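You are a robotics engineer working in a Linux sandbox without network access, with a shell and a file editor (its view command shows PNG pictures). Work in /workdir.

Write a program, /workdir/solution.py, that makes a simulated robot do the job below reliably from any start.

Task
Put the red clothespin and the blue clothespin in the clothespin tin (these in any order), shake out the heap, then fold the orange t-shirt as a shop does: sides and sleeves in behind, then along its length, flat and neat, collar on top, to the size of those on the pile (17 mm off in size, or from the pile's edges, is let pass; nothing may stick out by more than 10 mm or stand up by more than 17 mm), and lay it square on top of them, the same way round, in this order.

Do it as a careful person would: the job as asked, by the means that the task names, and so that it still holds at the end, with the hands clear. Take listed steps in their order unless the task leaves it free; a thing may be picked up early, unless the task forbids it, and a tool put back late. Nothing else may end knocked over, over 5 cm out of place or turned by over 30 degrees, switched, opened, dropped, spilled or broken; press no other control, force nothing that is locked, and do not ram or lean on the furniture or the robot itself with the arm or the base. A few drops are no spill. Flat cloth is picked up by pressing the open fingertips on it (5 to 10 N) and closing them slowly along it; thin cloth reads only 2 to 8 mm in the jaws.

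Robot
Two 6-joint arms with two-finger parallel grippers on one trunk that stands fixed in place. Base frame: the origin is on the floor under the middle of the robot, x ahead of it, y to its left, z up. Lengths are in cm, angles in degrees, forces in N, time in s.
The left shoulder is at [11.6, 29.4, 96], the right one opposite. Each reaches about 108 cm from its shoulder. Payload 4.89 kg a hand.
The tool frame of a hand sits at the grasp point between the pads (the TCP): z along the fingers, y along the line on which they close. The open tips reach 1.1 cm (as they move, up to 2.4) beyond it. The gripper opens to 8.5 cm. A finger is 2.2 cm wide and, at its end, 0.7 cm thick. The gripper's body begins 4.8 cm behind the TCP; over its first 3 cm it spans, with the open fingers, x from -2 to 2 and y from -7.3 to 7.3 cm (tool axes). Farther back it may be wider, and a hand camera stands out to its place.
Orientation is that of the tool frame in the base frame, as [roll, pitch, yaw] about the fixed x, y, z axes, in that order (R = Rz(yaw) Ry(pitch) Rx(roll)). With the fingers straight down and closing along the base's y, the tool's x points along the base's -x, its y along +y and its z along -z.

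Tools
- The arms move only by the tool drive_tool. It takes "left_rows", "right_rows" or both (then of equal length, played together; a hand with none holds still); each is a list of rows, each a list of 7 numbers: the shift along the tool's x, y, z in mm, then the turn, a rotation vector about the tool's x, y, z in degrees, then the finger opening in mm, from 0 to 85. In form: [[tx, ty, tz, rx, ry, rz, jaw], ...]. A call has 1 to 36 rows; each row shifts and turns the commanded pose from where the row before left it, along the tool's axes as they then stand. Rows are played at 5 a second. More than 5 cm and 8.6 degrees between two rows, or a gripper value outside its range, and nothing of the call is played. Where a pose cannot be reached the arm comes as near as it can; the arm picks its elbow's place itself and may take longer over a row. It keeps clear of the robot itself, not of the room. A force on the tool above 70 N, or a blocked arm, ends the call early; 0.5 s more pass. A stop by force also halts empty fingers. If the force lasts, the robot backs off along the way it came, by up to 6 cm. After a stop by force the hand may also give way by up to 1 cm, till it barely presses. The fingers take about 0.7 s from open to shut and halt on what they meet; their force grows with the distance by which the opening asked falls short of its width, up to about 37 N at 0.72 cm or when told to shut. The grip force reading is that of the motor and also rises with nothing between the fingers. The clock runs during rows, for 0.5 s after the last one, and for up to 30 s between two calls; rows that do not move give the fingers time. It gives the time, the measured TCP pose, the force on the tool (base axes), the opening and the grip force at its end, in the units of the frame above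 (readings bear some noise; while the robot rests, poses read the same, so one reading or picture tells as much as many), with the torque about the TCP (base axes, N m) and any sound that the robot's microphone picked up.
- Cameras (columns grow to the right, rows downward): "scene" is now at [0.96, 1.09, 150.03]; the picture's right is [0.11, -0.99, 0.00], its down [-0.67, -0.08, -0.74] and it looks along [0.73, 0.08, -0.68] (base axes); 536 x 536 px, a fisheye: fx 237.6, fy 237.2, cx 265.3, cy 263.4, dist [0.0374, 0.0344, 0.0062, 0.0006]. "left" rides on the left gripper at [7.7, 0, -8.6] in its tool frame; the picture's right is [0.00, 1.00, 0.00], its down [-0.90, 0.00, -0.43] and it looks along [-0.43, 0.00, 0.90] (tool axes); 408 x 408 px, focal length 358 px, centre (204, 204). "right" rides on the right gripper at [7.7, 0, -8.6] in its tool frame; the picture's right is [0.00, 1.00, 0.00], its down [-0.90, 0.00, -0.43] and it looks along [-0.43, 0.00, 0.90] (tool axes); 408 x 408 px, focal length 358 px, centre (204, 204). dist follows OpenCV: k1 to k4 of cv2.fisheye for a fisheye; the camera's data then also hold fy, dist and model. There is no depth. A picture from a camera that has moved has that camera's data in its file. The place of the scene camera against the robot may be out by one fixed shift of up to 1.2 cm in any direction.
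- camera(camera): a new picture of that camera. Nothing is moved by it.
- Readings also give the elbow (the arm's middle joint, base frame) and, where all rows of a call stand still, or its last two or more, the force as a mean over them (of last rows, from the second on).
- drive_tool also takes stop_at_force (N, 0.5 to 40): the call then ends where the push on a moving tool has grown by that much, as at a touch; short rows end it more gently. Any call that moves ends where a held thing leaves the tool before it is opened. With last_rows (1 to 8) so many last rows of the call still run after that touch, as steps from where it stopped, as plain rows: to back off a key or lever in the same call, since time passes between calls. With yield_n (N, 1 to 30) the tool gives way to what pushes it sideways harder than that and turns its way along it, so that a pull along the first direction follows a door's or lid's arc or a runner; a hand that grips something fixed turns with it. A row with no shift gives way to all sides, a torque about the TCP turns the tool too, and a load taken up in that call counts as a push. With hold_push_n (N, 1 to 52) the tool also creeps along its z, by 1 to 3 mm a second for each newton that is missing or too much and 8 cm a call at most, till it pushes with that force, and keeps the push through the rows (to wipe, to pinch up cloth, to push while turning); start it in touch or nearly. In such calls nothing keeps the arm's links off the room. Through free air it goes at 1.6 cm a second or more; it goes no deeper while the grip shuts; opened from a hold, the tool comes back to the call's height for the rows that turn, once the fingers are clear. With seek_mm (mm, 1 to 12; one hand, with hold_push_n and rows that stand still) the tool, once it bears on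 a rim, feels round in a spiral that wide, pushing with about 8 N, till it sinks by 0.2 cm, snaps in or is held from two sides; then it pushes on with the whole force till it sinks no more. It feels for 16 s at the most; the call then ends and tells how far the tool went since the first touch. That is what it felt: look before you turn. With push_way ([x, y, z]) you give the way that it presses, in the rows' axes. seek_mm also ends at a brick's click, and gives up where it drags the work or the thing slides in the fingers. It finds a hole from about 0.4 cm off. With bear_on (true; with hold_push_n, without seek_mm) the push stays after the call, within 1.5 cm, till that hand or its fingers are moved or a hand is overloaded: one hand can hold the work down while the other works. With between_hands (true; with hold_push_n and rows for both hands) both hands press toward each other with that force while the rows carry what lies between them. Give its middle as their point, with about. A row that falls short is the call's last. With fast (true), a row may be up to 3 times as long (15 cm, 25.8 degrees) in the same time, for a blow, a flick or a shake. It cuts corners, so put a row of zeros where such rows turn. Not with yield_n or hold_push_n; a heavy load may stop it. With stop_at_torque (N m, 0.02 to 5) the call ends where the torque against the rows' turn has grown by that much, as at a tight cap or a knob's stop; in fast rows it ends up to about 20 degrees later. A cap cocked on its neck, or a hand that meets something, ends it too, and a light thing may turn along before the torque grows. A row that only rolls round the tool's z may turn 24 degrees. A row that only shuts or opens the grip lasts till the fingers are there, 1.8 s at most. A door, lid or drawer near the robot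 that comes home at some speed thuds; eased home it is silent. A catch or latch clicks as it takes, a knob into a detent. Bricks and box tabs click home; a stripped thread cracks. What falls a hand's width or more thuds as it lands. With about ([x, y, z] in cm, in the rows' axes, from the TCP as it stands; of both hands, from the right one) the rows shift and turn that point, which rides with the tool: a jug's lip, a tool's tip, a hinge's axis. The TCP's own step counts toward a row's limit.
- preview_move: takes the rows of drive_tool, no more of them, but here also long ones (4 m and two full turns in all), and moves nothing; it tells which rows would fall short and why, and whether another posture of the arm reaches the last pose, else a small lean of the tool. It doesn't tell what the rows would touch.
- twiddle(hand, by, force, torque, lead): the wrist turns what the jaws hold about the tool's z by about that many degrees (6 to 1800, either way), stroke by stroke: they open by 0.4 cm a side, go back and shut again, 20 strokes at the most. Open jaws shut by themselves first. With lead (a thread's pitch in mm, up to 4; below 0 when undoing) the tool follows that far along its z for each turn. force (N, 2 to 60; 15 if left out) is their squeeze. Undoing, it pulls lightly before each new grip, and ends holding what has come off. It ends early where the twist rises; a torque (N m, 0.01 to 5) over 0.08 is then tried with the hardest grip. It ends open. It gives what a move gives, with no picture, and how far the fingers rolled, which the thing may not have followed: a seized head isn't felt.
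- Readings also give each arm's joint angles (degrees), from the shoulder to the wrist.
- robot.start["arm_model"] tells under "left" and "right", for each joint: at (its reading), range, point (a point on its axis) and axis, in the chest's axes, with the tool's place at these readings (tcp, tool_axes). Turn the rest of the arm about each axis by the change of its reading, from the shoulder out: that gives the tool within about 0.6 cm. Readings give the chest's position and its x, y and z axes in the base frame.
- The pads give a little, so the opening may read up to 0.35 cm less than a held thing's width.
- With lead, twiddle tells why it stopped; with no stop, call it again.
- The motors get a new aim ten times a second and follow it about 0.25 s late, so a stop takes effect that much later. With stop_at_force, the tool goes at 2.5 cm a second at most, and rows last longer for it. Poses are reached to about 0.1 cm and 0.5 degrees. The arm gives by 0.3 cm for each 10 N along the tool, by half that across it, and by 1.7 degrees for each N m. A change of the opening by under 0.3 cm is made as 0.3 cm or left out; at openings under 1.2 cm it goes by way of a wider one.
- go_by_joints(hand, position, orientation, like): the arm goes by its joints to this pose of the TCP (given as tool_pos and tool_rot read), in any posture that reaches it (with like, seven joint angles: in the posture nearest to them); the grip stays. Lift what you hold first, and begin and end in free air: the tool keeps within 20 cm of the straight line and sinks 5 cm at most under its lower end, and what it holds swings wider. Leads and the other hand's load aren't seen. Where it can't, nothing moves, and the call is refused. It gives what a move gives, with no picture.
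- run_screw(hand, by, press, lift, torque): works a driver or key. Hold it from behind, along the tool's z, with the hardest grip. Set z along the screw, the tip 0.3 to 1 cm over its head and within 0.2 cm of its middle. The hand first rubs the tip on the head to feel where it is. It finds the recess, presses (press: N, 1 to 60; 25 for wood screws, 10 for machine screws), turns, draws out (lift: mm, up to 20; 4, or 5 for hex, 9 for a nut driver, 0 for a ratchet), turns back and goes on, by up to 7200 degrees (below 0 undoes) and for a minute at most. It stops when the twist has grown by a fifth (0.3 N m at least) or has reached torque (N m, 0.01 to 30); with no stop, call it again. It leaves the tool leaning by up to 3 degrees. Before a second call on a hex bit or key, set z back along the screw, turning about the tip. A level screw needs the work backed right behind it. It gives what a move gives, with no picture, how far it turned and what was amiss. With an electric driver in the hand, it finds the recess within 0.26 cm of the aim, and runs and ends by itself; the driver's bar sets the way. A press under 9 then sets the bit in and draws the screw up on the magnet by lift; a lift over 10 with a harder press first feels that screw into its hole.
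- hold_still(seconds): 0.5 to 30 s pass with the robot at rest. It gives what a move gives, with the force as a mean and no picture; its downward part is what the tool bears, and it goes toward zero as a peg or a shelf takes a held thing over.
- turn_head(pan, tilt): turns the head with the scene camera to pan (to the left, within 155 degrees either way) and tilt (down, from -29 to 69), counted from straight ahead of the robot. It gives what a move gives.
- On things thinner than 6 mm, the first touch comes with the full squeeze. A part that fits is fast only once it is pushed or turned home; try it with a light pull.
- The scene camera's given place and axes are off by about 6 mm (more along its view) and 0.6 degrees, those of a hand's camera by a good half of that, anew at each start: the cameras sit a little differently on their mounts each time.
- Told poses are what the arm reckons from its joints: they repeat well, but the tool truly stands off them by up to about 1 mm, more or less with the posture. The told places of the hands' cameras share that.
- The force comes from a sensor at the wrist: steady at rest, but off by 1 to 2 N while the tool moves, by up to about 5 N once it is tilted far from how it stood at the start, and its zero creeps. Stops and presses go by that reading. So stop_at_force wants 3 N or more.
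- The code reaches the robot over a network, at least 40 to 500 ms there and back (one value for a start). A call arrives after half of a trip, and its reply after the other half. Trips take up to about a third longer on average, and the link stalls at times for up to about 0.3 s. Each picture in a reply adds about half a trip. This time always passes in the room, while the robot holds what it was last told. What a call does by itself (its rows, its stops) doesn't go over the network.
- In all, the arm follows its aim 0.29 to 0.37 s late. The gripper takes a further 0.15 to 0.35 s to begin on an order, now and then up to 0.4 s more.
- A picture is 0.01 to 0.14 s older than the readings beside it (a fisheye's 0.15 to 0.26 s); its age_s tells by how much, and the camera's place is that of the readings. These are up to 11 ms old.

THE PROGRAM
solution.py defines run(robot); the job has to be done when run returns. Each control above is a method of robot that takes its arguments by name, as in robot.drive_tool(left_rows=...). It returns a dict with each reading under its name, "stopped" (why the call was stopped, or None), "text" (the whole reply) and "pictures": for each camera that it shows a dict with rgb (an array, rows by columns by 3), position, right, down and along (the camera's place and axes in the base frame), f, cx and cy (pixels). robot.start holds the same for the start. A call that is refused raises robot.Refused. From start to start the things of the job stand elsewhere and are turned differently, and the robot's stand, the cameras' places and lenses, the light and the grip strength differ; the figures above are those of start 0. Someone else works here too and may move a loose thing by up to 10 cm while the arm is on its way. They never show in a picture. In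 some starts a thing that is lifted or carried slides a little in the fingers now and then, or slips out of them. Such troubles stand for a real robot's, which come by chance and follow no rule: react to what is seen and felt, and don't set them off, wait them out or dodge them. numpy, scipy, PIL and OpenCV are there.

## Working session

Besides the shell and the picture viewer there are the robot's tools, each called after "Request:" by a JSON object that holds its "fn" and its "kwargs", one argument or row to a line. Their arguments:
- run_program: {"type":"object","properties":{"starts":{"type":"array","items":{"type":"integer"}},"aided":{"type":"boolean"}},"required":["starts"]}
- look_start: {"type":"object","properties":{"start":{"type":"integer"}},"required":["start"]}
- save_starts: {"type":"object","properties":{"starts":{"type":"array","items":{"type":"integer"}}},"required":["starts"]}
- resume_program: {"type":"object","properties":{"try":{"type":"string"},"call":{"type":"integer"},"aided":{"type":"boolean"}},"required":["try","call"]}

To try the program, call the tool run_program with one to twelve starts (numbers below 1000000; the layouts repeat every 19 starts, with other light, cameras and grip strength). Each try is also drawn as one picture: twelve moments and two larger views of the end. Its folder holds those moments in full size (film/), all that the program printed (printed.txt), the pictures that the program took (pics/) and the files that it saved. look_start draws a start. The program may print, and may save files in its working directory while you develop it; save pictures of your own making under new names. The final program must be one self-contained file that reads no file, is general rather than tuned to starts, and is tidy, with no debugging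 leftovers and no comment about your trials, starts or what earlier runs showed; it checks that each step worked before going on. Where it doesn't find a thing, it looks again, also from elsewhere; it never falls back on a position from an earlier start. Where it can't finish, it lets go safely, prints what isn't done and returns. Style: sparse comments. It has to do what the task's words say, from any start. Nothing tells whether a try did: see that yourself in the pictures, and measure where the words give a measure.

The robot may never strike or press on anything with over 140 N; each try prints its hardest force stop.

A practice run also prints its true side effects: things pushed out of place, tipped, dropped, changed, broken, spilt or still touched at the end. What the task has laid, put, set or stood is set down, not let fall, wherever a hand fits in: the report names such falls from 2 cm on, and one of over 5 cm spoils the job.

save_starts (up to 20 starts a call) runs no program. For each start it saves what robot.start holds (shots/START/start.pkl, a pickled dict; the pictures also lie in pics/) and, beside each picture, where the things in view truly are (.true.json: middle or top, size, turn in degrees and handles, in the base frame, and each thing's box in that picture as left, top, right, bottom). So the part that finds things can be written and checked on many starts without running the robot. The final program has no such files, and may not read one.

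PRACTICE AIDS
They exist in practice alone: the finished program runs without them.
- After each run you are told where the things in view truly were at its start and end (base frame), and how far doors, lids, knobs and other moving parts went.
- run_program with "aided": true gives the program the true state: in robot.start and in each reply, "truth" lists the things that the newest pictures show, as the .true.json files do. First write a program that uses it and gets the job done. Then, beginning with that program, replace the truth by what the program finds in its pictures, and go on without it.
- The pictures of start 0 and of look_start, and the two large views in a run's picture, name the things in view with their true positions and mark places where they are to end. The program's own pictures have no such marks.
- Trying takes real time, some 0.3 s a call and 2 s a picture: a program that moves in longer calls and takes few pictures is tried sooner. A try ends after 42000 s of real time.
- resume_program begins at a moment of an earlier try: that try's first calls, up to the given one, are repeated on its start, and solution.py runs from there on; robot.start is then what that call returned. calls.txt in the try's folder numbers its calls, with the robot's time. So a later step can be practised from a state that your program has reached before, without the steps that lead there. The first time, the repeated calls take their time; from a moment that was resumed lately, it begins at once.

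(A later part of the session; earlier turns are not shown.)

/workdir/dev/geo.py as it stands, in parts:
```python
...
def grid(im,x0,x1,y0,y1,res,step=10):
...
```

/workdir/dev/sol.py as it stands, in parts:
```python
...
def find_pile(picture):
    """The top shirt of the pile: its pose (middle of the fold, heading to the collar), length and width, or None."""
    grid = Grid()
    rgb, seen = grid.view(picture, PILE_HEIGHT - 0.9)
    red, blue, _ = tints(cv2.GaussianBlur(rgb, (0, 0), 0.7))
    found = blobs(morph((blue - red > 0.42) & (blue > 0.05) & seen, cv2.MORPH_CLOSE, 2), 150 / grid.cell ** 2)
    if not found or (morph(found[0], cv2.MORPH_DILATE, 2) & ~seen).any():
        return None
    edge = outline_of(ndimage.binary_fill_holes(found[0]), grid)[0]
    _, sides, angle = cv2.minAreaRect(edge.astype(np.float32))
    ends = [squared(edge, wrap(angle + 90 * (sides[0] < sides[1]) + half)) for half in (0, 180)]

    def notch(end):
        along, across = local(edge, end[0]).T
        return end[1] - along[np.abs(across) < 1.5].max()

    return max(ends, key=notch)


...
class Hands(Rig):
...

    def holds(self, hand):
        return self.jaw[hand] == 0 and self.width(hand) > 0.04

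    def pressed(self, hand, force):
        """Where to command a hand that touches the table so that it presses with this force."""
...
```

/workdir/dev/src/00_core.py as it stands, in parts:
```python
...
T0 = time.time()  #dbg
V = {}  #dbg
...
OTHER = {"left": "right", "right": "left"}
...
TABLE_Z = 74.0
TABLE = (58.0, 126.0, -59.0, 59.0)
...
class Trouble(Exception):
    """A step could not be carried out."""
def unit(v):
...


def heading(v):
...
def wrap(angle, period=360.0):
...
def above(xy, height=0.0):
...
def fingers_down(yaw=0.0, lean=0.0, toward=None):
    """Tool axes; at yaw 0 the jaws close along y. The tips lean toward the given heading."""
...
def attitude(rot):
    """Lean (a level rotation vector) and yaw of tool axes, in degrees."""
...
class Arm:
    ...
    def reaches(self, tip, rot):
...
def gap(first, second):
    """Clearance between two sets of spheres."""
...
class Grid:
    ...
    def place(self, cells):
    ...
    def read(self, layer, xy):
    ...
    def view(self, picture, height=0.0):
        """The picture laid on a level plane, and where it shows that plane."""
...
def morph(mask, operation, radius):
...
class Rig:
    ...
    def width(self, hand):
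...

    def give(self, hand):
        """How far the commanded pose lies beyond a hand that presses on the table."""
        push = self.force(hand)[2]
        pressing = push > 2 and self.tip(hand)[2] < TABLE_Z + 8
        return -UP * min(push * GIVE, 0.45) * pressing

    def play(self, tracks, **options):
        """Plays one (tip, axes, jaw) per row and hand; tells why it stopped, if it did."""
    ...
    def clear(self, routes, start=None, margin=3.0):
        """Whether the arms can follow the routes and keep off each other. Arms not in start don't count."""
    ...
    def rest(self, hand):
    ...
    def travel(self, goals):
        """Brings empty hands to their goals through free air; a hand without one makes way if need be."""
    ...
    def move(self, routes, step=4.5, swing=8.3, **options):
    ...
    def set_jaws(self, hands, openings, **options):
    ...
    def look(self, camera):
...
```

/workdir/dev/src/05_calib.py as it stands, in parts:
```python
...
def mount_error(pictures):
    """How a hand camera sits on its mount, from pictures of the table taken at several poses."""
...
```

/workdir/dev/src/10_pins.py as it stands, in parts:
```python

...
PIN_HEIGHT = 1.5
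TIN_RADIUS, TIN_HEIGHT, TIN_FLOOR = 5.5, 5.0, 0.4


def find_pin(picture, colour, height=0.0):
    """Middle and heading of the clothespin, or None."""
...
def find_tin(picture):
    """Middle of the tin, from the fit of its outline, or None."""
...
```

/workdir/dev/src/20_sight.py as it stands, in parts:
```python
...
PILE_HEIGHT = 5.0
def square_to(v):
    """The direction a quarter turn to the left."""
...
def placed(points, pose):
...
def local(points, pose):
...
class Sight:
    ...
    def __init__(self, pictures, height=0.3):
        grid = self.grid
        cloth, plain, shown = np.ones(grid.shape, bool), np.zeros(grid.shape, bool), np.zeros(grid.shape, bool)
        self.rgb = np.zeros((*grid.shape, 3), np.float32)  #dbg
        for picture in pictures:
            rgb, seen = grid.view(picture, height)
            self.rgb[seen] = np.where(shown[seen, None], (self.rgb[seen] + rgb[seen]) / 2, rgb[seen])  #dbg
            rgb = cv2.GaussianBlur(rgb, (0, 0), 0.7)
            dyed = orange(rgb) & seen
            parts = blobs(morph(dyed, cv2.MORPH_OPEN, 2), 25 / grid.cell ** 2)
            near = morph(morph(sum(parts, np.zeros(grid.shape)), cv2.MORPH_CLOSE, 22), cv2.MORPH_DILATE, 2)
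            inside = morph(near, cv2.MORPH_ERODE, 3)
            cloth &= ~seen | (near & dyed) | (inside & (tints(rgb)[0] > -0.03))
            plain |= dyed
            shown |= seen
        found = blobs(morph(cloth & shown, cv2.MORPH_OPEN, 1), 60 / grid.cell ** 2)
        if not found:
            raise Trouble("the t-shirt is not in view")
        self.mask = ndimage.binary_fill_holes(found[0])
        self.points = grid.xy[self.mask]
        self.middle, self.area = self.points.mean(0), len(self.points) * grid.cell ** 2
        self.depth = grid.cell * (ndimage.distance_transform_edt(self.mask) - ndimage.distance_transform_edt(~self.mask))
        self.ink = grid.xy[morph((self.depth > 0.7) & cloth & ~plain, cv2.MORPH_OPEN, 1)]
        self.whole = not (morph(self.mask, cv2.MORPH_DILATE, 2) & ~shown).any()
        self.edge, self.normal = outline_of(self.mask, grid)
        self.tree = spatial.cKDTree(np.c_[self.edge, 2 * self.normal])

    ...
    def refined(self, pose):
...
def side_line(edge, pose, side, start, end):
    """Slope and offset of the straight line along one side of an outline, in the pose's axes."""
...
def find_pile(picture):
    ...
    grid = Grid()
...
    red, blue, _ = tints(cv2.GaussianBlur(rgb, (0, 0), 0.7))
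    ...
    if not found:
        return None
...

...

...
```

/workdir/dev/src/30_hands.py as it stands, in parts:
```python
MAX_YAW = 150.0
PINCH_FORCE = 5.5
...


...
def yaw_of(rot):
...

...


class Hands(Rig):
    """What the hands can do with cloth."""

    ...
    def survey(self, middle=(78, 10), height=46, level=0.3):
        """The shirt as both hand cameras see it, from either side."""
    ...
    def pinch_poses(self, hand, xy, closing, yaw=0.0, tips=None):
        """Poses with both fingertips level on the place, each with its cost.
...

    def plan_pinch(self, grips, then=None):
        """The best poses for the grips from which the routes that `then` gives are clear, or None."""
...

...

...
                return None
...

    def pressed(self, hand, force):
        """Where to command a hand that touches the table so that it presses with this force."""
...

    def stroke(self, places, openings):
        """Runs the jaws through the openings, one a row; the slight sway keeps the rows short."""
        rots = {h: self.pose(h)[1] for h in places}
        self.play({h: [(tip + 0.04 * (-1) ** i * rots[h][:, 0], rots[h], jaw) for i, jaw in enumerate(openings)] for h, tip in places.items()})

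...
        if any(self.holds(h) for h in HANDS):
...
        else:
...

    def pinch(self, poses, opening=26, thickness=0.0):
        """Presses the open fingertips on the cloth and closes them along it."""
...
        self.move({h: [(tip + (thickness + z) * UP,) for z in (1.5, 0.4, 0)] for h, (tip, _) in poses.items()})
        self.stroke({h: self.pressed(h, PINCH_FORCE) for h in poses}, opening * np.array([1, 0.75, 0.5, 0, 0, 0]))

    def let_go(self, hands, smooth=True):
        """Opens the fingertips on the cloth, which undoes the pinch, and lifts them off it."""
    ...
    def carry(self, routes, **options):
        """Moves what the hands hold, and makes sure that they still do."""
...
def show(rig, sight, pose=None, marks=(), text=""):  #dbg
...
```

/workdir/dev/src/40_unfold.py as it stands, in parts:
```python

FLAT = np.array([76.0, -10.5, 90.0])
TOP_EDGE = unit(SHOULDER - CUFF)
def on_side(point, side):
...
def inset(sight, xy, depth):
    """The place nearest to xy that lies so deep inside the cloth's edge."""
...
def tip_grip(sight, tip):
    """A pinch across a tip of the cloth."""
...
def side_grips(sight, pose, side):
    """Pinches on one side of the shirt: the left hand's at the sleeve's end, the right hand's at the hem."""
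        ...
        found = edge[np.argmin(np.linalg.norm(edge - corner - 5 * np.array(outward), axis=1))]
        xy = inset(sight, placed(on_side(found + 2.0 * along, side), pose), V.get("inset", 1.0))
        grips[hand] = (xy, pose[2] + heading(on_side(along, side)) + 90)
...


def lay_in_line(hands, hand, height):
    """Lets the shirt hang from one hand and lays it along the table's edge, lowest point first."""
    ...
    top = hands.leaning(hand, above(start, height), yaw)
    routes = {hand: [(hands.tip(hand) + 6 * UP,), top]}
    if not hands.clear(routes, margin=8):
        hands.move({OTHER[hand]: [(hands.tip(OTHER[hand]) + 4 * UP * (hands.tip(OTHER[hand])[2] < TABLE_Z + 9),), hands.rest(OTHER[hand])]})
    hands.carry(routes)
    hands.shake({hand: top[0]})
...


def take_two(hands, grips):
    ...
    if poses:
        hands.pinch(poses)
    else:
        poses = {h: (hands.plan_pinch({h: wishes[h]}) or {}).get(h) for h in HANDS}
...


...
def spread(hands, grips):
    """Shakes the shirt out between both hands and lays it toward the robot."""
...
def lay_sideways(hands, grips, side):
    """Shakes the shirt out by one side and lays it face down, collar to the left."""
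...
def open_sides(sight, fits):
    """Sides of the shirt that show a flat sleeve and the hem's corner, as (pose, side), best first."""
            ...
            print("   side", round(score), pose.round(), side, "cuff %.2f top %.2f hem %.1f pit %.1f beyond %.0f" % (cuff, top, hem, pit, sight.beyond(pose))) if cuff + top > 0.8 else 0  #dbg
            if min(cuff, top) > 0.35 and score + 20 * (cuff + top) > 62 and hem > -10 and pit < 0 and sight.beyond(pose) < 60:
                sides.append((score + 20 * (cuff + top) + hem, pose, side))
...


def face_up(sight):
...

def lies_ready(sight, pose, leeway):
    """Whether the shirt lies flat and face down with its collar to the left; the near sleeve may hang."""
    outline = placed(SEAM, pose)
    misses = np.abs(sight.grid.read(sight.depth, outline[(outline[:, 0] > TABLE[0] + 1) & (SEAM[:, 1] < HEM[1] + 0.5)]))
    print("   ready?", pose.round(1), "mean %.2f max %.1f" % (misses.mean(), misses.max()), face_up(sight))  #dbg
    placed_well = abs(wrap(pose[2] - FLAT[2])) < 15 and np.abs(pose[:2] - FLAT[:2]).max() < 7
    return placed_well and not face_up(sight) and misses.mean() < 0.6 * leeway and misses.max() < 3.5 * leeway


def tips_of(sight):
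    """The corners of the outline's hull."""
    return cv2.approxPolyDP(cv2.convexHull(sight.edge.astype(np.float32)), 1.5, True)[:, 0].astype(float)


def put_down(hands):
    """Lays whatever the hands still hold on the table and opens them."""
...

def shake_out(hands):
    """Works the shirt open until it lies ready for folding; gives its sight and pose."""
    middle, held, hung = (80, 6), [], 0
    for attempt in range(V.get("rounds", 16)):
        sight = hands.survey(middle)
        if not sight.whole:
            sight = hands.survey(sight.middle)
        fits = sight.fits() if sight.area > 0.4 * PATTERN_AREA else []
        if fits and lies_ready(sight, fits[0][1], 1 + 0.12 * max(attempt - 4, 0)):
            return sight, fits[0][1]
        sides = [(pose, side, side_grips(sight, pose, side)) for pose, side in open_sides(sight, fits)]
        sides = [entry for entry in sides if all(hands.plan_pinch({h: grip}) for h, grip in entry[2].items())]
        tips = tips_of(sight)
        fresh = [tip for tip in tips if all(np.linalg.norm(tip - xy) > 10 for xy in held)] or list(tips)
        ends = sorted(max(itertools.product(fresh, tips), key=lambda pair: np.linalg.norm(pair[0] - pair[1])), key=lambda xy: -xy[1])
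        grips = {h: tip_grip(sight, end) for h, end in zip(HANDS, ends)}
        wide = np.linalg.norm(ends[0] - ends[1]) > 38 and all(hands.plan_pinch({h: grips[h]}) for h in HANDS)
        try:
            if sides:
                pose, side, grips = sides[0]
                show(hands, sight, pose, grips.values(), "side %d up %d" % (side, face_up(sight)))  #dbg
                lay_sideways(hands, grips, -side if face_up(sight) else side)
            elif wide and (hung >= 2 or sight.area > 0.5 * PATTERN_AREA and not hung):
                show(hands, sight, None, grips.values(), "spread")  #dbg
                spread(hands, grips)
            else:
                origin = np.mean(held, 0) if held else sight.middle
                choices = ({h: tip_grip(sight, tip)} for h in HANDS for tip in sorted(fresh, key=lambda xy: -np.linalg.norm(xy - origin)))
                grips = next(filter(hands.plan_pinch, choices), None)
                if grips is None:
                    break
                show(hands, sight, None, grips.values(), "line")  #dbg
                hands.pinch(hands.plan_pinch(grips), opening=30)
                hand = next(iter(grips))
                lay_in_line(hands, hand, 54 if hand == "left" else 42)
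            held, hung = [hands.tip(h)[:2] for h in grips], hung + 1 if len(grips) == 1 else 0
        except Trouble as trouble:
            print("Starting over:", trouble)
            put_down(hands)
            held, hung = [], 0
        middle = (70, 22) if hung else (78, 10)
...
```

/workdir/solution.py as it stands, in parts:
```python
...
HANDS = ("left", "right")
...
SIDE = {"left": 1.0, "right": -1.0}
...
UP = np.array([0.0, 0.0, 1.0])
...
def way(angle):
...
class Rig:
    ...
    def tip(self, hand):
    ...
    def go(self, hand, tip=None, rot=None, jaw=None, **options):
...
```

View /tmp/o.png

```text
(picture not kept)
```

```bash
cd /workdir; tail -42 dev/src/20_sight.py | head -8; python3 - <<'E'
p='/workdir/dev/src/20_sight.py'; s=open(p).read()
s=s.replace('''    rgb, seen = grid.view(picture, PILE_HEIGHT - 0.9)''','''    rgb, seen = grid.view(picture, PILE_HEIGHT - 1.6)''')
s=s.replace('''    if not found or (morph(found[0], cv2.MORPH_DILATE, 2) & ~seen).any():
        return None
    edge = outline''','''    if not found:
        return None
    edge = outline''')
open(p,'w').write(s)
E
cat >> dev/src/05_calib.py <<'E'


def calibrate(rig):
    pictures = {h: [] for h in HANDS}
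    for x, height, yaw in ((72, 26, 0), (68, 14, -75), (68, 14, 75), (68, 7, 0)):
        rig.travel({h: (above((x, 8 + 20 * SIDE[h]), height), fingers_down(yaw), 85) for h in HANDS})
        for hand in HANDS:
            pictures[hand].append(rig.look(hand))
    rig.mount = {h: mount_error(pictures[h]) for h in HANDS}
E
cat >> dev/src/10_pins.py <<'E'


def search(rig, finder, name, hands=HANDS):
    """Looks over the table from one place after another until the finder sees its thing."""
    for hand in hands:
        for x, y, height in ((68, 38, 26), (80, 42, 28), (66, 22, 26), (62, 50, 24), (82, 20, 30)):
            rig.travel({hand: (above((x, y * SIDE[hand]), height), fingers_down(), 85)})
            found = finder(rig.look(hand))
            if found is not None:
                return found
    raise Trouble(f"the {name} is not in view")


def look_into_tin(rig):
    """The tin's middle and the clothespins that lie in it, seen from close above."""
    for _ in range(3):
        tin = search(rig, find_tin, "clothespin tin")
        hand = "left" if tin[1] > 0 else "right"
        rig.travel({hand: (above(tin, 17), fingers_down(-90 * SIDE[hand]), 85)})
        picture = rig.look(hand)
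        tin = find_tin(picture)
        if tin is not None:
            pins = {colour: find_pin(picture, colour, TIN_FLOOR) for colour in PINS}
            return tin, {colour: pin[0] for colour, pin in pins.items() if pin and np.linalg.norm(pin[0] - tin) < TIN_RADIUS - 1}
    raise Trouble("the clothespin tin is not where it seemed")


def pick_pin(rig, hand, colour):
    """Takes the clothespin by its sides; tells whether it is in the fingers."""
    pin, around = search(rig, lambda picture: find_pin(picture, colour), colour + " clothespin"), -90 * SIDE[hand]
    for _ in range(3):
        xy, rot = pin[0], fingers_down(around + wrap(pin[1] - around, 180))
        rig.travel({hand: (above(xy, 9), rot, 32)})
        pin = find_pin(rig.look(hand), colour)
        if pin is None:
            return False
        if np.linalg.norm(pin[0] - xy) < 1.5:
            break
    xy, rot = pin[0], fingers_down(attitude(rot)[2] + wrap(pin[1] - attitude(rot)[2], 180))
    rig.go(hand, above(xy, 5.5), rot)
    if not rig.go(hand, above(xy, 0.35), step=0.5, stop_at_force=8):
        rig.set_jaws([hand], [0, 0])
    rig.go(hand, above(xy, TIN_HEIGHT + 2.5))
    return rig.holds(hand)


def drop_pin(rig, hand, tin, others):
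    """Sets the held clothespin down on the tin's floor, beside what lies there."""
    rot = fingers_down(-90 * SIDE[hand])
    beside = np.array([-1.25 if others and np.mean(others, 0)[0] > tin[0] else 1.25, 0])
    rig.go(hand, above(tin + beside, 13), rot)
    for height in (13, 24):
        rig.go(hand, above(tin + beside, height))
        seen = find_tin(rig.look(hand))
        if seen is not None:
            tin = seen
            break
    rig.move({hand: [(above(tin + beside, 9),), (above(tin + beside, TIN_HEIGHT + 1),)]})
    if rig.holds(hand):
        rig.go(hand, above(tin + beside, TIN_FLOOR + 0.4), step=0.4, stop_at_force=4)
        rig.set_jaws([hand], [10 * rig.width(hand) + 10])
    rig.go(hand, above(rig.tip(hand), 10), step=2.5)


def stow_pins(rig):
    for _ in range(9):
        tin, inside = look_into_tin(rig)
        print("TIN", tin, inside)  #dbg
        missing = [colour for colour in PINS if colour not in inside]
        if not missing:
            return
        hand = "left" if tin[1] > 0 else "right"
        if pick_pin(rig, hand, missing[0]):
            drop_pin(rig, hand, tin, list(inside.values()))
    raise Trouble(f"the {missing[0]} clothespin is not in the tin")
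E
python3 - <<'E'
p='/workdir/dev/src/10_pins.py'; s=open(p).read()
s=s.replace('PIN_HEIGHT = 1.5\n','\n\nPINS = ("blue", "red")\nPIN_HEIGHT = 1.5\n',1); open(p,'w').write(s)
p='/workdir/dev/src/30_hands.py'; s=open(p).read()
s=s.replace('''    def holds(self, hand):
        return self.jaw[hand] == 0 and self.width(hand) > 0.04

''','')
s=s.replace('''    def pinch(self, poses, opening=26, thickness=0.0):
        """Presses the open fingertips on the cloth and closes them along it."""
        if any(self.holds(h) for h in HANDS):
            self.move({h: [(tip + 7 * UP, rot, opening)] for h, (tip, rot) in poses.items()})
        else:
            self.travel({h: (tip + 7 * UP, rot, opening) for h, (tip, rot) in poses.items()})
''','''    def hover(self, poses, opening):
        """Brings the hands over their places; a hand that has none, and holds nothing, makes way."""
        goals = {h: (tip + 7 * UP, rot, opening) for h, (tip, rot) in poses.items()}
        if any(self.holds(h) for h in HANDS):
            self.move({h: [goal] for h, goal in goals.items()})
        else:
            self.travel({h: goals.get(h, self.rest(h)) for h in HANDS})

    def pinch(self, poses, opening=26, thickness=0.0):
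        """Presses the open fingertips on the cloth and closes them along it."""
        self.hover(poses, opening)
''')
s=s.replace('''    def pressed(self, hand, force):''','''    def leans(self, hand, tip, yaw, wanted):
        """Poses at a place that the arm reaches, the nearest to the wanted lean of the tips first."""
        for off in LEAN_STEPS:
            lean = wanted + off
            rot = fingers_down(yaw, np.linalg.norm(lean), heading(lean))
            balls = self.arms[hand].balls(tip, rot) if np.linalg.norm(lean) < 58 else None
            if balls is not None and self.arms[hand].reaches(tip + [0.5, 0, 1.5], rot):
                yield off @ off, (tip, rot), balls

    def plan_route(self, poses, places, leans):
        """Routes through the places of both hands, with the tips leaning as nearly as wanted as the arms allow."""
        routes = {h: [] for h in HANDS}
        for k in range(len(places["left"])):
            choices = [list(itertools.islice(self.leans(h, places[h][k], yaw_of(poses[h][1]), leans[h][k]), 25)) for h in HANDS]
            pairs = sorted(itertools.product(*choices), key=lambda pair: pair[0][0] + pair[1][0])
            pair = next((pair for pair in pairs if gap(pair[0][2], pair[1][2]) > 5), None)
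            if pair is None:
                return None
            for hand, (_, pose, _) in zip(HANDS, pair):
                routes[hand].append(pose)
        return routes if self.clear(routes, poses) else None

    def pressed(self, hand, force):''')
s=s.replace('''PINCH_FORCE = 5.5
''','''PINCH_FORCE = 5.5
LEAN_STEPS = sorted((10.0 * np.array(step) for step in itertools.product(range(-9, 10), repeat=2)), key=np.linalg.norm)
''')
s=s.replace('''class Hands(Rig):''','''def lean_of(rot):
    """The way in which the tips lean, as long as the lean in degrees."""
    return unit(rot[:2, 2]) * np.degrees(np.arccos(np.clip(-rot[2, 2], -1, 1)))


class Hands(Rig):''')
open(p,'w').write(s)
E
grep -n "jaws\|drive" runs/004_start2/printed.txt | sed -n 14,40p | cut -c1-200
```

```text
def extent(edge, angle):
    """The rectangle round an outline: its pose (middle of the near end, heading), length and width."""
    points = local(edge, np.array([0, 0, angle]))
    low, high = points.min(0), points.max(0)
    return np.r_[placed((low[0], (low[1] + high[1]) / 2), np.array([0, 0, angle])), angle], *(high - low)

29:[28.9|90]   drive5  left [74.46, 39.72, 74.38] [179.9, 0.0, 81.6] F [-0.5, -0.1, 0.2] w 3.17 0.0
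30:[30.6|96]   jaws [0]  left [74.46, 39.72, 74.37] [179.9, 0.0, 81.6] F [-0.3, -0.1, 0.0] w 1.55 26.6
31:[31.8|100]   drive2  left [74.4, 39.73, 81.56] [179.9, 0.0, 81.6] F [-0.5, 0.0, -0.4] w 1.55 26.7
33:[33.8|110]   drive5  left [92.48, 41.49, 81.4] [-179.9, -0.2, 90.0] F [-0.6, 0.3, 0.3] w 1.55 26.6
36:[35.5|116]   drive3  left [92.53, 41.53, 77.07] [180.0, -0.2, 90.0] F [-0.1, -0.2, 0.0] w 1.55 26.1
37:[37.5|124]   drive6 {'stop_at_force': 4} left [92.52, 41.6, 74.9] [179.9, 0.5, 89.9] F [-1.3, 0.2, 3.7] w 1.55 27.2
38:[38.9|128]   jaws [25.5]  left [92.5, 41.6, 74.78] [179.9, 0.5, 89.9] F [-0.4, 0.0, 0.1] w 2.52 0.2
39:[40.5|131]   drive4  left [92.53, 41.46, 83.97] [-180.0, 0.0, 90.4] F [-0.4, 0.2, -0.3] w 2.52 0.0
```

```bash
cd /workdir; python3 - <<'E'
p='/workdir/dev/src/00_core.py'; s=open(p).read()
s=s.replace('''    def give(self, hand):''','''    def holds(self, hand):
        return self.jaw[hand] == 0 and self.width(hand) > 0.04

    def give(self, hand):''')
open(p,'w').write(s)

p='/workdir/dev/src/30_hands.py'; s=open(p).read()
a=s.index('    def plan_pinch('); b=s.index('    def leans(')
s=s[:a]+'''    def pinch_plans(self, grips):
        """Poses for the grips at which the arms keep off each other, best first."""
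        choices = [list(itertools.islice(self.pinch_poses(h, *grip), 60 if len(grips) > 1 else 1)) for h, grip in grips.items()]
        for chosen in sorted(itertools.product(*choices), key=lambda pair: sum(c[0] for c in pair)):
            if len(chosen) == 1 or gap(chosen[0][2], chosen[1][2]) > 4:
                yield {h: c[1] for h, c in zip(grips, chosen)}

    def plan_pinch(self, grips):
        return next(self.pinch_plans(grips), None)

'''+s[b:]
s=s.replace('''    def stroke(self, places, openings):
        """Runs the jaws through the openings, one a row; the slight sway keeps the rows short."""
        rots = {h: self.pose(h)[1] for h in places}
        self.play({h: [(tip + 0.04 * (-1) ** i * rots[h][:, 0], rots[h], jaw) for i, jaw in enumerate(openings)] for h, tip in places.items()})
''','''    def stroke(self, places, openings, still=(0, 0)):
        """Runs the jaws through the openings, one a row; the finger that lies toward `still` stays in place.

        The slight sway keeps the rows from waiting for the fingers.
        """
        tracks = {}
        for hand, tip in places.items():
            rot = self.pose(hand)[1]
            follow = rot[:, 1] * np.clip(2 * rot[:2, 1] @ still, -1, 1) / 20
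            before = [self.jaw[hand], *openings]
            tracks[hand] = [(tip + 0.04 * (-1) ** i * rot[:, 0] + (before[0] - before[i]) * follow, rot, jaw) for i, jaw in enumerate(openings)]
        self.play(tracks)
''')
s=s.replace('def pinch(self, poses, opening=26, thickness=0.0):','def pinch(self, poses, opening=26, still=(0, 0)):')
s=s.replace('(tip + (thickness + z) * UP,)','(tip + z * UP,)').replace('opening * np.array([1, 0.75, 0.5, 0, 0, 0]))','opening * np.array([1, 0.78, 0.56, 0, 0, 0]), still)')
open(p,'w').write(s)

p='/workdir/dev/src/40_unfold.py'; s=open(p).read()
s=s.replace('FLAT = np.array([76.0, -10.5, 90.0])','FLAT = np.array([74.0, -10.5, 90.0])')
s=s.replace('''    routes = {hand: [(hands.tip(hand) + 6 * UP,), top]}
    if not hands.clear(routes, margin=8):
        hands.move({OTHER[hand]: [(hands.tip(OTHER[hand]) + 4 * UP * (hands.tip(OTHER[hand])[2] < TABLE_Z + 9),), hands.rest(OTHER[hand])]})
''','''    routes, idle = {hand: [(hands.tip(hand) + 4 * UP,), top]}, OTHER[hand]
    if not hands.clear(routes, margin=8):
        hands.move({idle: [(hands.tip(idle) + 4 * UP,), hands.rest(idle)]})
''')
s=s.replace('''        xy = inset(sight, placed(on_side(found + 2.0 * along, side), pose), V.get("inset", 1.0))''','''        xy = inset(sight, placed(on_side(found + (V.get("along", 2.0) if hand == "left" else 2.0) * along, side), pose), V.get("inset", 1.4))''')
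s=s.replace('''score + 20 * (cuff + top) > 62 and hem > -10 and pit < 0 and''','''score + 20 * (cuff + top) > 64 and hem > -10 and pit < -0.6 and''')
a=s.index('def lies_ready('); b=s.index('def tips_of(')
s=s[:a]+'''def lies_ready(sight, pose, leeway):
    """Whether the shirt lies flat and face down with its collar to the left; the near sleeve may hang."""
    outline = placed(SEAM, pose)
    misses = np.abs(sight.grid.read(sight.depth, outline))
    at_neck = misses[(SEAM[:, 0] > SHOULDER[0]) & (np.abs(SEAM[:, 1]) < 11)].max()
    all_round = misses[outline[:, 0] > TABLE[0] + 1].mean()
    print("   ready?", pose.round(1), "neck %.1f mean %.2f" % (at_neck, all_round), face_up(sight))  #dbg
    placed_well = abs(wrap(pose[2] - FLAT[2])) < 20 and np.abs(placed((20, 0), pose) - placed((20, 0), FLAT)).max() < 7
    return placed_well and not face_up(sight) and at_neck < 1.5 * leeway and all_round < leeway


'''+s[b:]
a=s.index('def shake_out(')
s=s[:a]+'''def shake_out(hands):
    """Works the shirt open until it lies ready for folding; gives its sight and pose.

    Hung from any point, its lowest point is a corner. Hung from two corners, it shows a whole side.
    """
    middle, held, moves = (80, 6), [], []
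    for _ in range(V.get("rounds", 20)):
        sight = hands.survey(middle)
        if not sight.whole:
            sight = hands.survey(sight.middle)
        fits = sight.fits() if sight.area > 0.4 * PATTERN_AREA else []
        if fits and lies_ready(sight, fits[0][1], 1 + V.get("leeway", 0.25) * max(moves.count("side") - 1, 0)):
            return sight, fits[0][1]
        if time.time() - T0 > V.get("wall", 1e9): break  #dbg
        sides = [(pose, side, side_grips(sight, pose, side)) for pose, side in open_sides(sight, fits)]
        sides = [entry for entry in sides if all(hands.plan_pinch({h: grip}) for h, grip in entry[2].items())]
        tips = tips_of(sight)
        fresh = [tip for tip in tips if all(np.linalg.norm(tip - xy) > 10 for xy in held)] or list(tips)
        ends = sorted(max(itertools.product(fresh, tips), key=lambda pair: np.linalg.norm(pair[0] - pair[1])), key=lambda xy: -xy[1])
        grips = {h: tip_grip(sight, end) for h, end in zip(HANDS, ends)}
        wide = np.linalg.norm(ends[0] - ends[1]) > 34 and all(hands.plan_pinch({h: grips[h]}) for h in HANDS)
        try:
            if sides and moves[-4:] != ["side"] * 4:
                pose, side, grips = sides[0]
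                moves.append("side")
                show(hands, sight, pose, grips.values(), "side %d up %d" % (side, face_up(sight)))  #dbg
                lay_sideways(hands, grips, -side if face_up(sight) else side)
            elif wide and len(moves) > 1 and moves[-2:] != ["spread"] * 2:
                moves.append("spread")
                show(hands, sight, None, grips.values(), "spread")  #dbg
                spread(hands, grips)
            else:
                origin = held or [sight.middle]
                fresh.sort(key=lambda tip: -min(np.linalg.norm(tip - xy) for xy in origin))
                grips = next(filter(hands.plan_pinch, ({h: tip_grip(sight, tip)} for h in HANDS for tip in fresh)), None)
                if grips is None:
                    break
                moves.append("line")
                show(hands, sight, None, grips.values(), "line")  #dbg
                hands.pinch(hands.plan_pinch(grips), opening=V.get("opening", 26))
                hand = next(iter(grips))
                lay_in_line(hands, hand, 54 if hand == "left" else 42)
            held = [hands.tip(h)[:2] for h in grips]
        except Trouble as trouble:
            print("Taking hold anew:", trouble)
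            put_down(hands)
            held = []
        middle = (70, 22) if moves[-1] == "line" else (78, 10)
    raise Trouble("the t-shirt did not come to lie open")
'''
s=s.replace("        hands.pinch(poses)\n","        hands.pinch(poses, V.get(\"opening\", 26))\n")
open(p,'w').write(s)
E
cat > dev/src/50_fold.py <<'E'


STRIP_X = 83.0
FOLD_OPENING = 22.0
SIZE_LIMIT = 1.4


def fold_over(hands, grips, shifts, crease, inward, level, loop):
    """Pinches an edge with both hands, draws it out by the shifts and lays it over the crease.

    The fingers let go at the height `level`; `loop` is the length that the bend takes up.
    """
    for poses in itertools.islice(hands.pinch_plans(grips), 0, 120, 8):
        places, leans, pinched = {}, {}, {}
        for hand, (tip, rot) in poses.items():
            follow = V.get("fold_opening", FOLD_OPENING) / 20 * rot[:, 1] * np.clip(2 * rot[:2, 1] @ inward, -1, 1)
            start = grips[hand][0] + follow[:2] + shifts[hand]
            reach = (crease - start) @ inward - loop / 2
            arc = [way(angle) for angle in (0, 50, 90, 130, 180)]
            shares = [(1 - cos) / 2 for cos, _ in arc]
            heights = [max(1 + share * (level - 1), min(0.7 * reach, 9) * sin) for share, (_, sin) in zip(shares, arc)]
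            places[hand] = [tip + follow + UP] + [above(start + 2 * share * reach * inward, z) for share, z in zip(shares, heights)]
            leans[hand] = [lean_of(rot) + share * (-V.get("fold_lean", 35) * inward - lean_of(rot)) for share in [0, *shares]]
            pinched[hand] = (tip + follow, rot)
        routes = hands.plan_route(pinched, places, leans)
        if routes:
            break
    else:
        raise Trouble("the fold is out of reach")
    print("FOLD", {h: [(p.round(1).tolist(), lean_of(r).round().tolist(), round(yaw_of(r))) for p, r in routes[h]] for h in HANDS})  #dbg
    hands.pinch(poses, V.get("fold_opening", FOLD_OPENING), inward)
    for deeper in (0.4, 0.8):
        missed = {h: (tip + deeper * np.r_[inward, 0], rot) for h, (tip, rot) in poses.items() if not hands.holds(h)}
        if missed:
            hands.pinch(missed, FOLD_OPENING + 6, inward)
    if not all(hands.holds(h) for h in HANDS):
        hands.let_go(HANDS, smooth=False)
        raise Trouble("the cloth is not in the fingers")
    hands.carry(routes, step=3)
    hands.look("scene")  #dbg
    ahead = np.r_[inward, 0]
    hands.move({h: [(hands.tip(h) + run * ahead + rise * UP, None, 18) for run, rise in ((0.1, 0), (0.2, 0), (0.7, 0), (2, 0), (3.5, 0.6), (4, 4))] for h in HANDS})


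def corner_near(sight, pose, corner, outward):
    """Where the cloth has the pattern's corner, in the pose's axes."""
    edge = local(sight.edge, pose)
    return edge[np.argmin(np.linalg.norm(edge - corner - 5 * unit(outward), axis=1))]


def fold_side(hands, sight, pose, side, crease, drag):
    """Folds one side in, with its sleeve, so that the edge comes to lie `crease` from the shirt's middle."""
    inward, grips, shifts = -side * square_to(way(pose[2])), {}, {}
    depth = V.get("fold_inset", 1.4)
    for hand, corner, outward, within in (("left", CUFF, (0.1, 1), (-0.3, -depth - 0.7)), ("right", HEM, (-1, 1), (1.5, -depth))):
        found = corner_near(sight, pose, on_side(corner, side), on_side(outward, side))
        short = placed(on_side(corner, side), pose) - placed(found, pose)
        grips[hand] = (inset(sight, placed(found + on_side(within, side), pose), depth), heading(inward), -90 * SIDE[hand])
        shifts[hand] = short * np.clip(np.linalg.norm(short) - 0.8, 0, 1) - drag * inward
        print("   corner", hand, found.round(1))  #dbg
    show(hands, sight, pose, grips.values(), "fold %d" % side)  #dbg
    fold_over(hands, grips, shifts, placed((0, side * (crease + drag)), pose), inward, 2.0 + 0.2 * side, 0.8)


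def along_edge(sight, pose, side, offset):
    """The pose moved so that a folded side runs `offset` from its middle, and the collar ends where the pattern's does."""
    slope, across = side_line(sight.edge, pose, side, 5, 37)
    start = placed((0, across), pose)
    pose = np.r_[start, pose[2] + np.degrees(np.arctan(slope))]
    return np.r_[placed((local(sight.edge, pose)[:, 0].max() - COLLAR[0], -side * offset), pose), pose[2]]


def fold_sides(hands, sight, pose, width):
    """Folds both sides in; gives the sight of the strip that is left, and its pose."""
    drag = max(STRIP_X - placed((25, 0), pose)[0], 0)
    fold_side(hands, sight, pose, -1, width / 2, drag)
    sight = hands.survey((80, 10))
    pose = sight.refined(np.r_[placed((0, -drag), pose), pose[2]])
    folded = along_edge(sight, pose, -1, width / 2)
    off = local(placed([(0, 0), (COLLAR[0], 0)], folded), pose)
    print("FAR EDGE off", off.round(1).tolist(), pose.round(1))  #dbg
    if np.abs(off[:, 1]).max() > V.get("limit", 2.5):
        raise Trouble("the first side lies askew")
    fold_side(hands, sight, pose, 1, width / 2, 0)
E
echo
```

```text
(no output)
```

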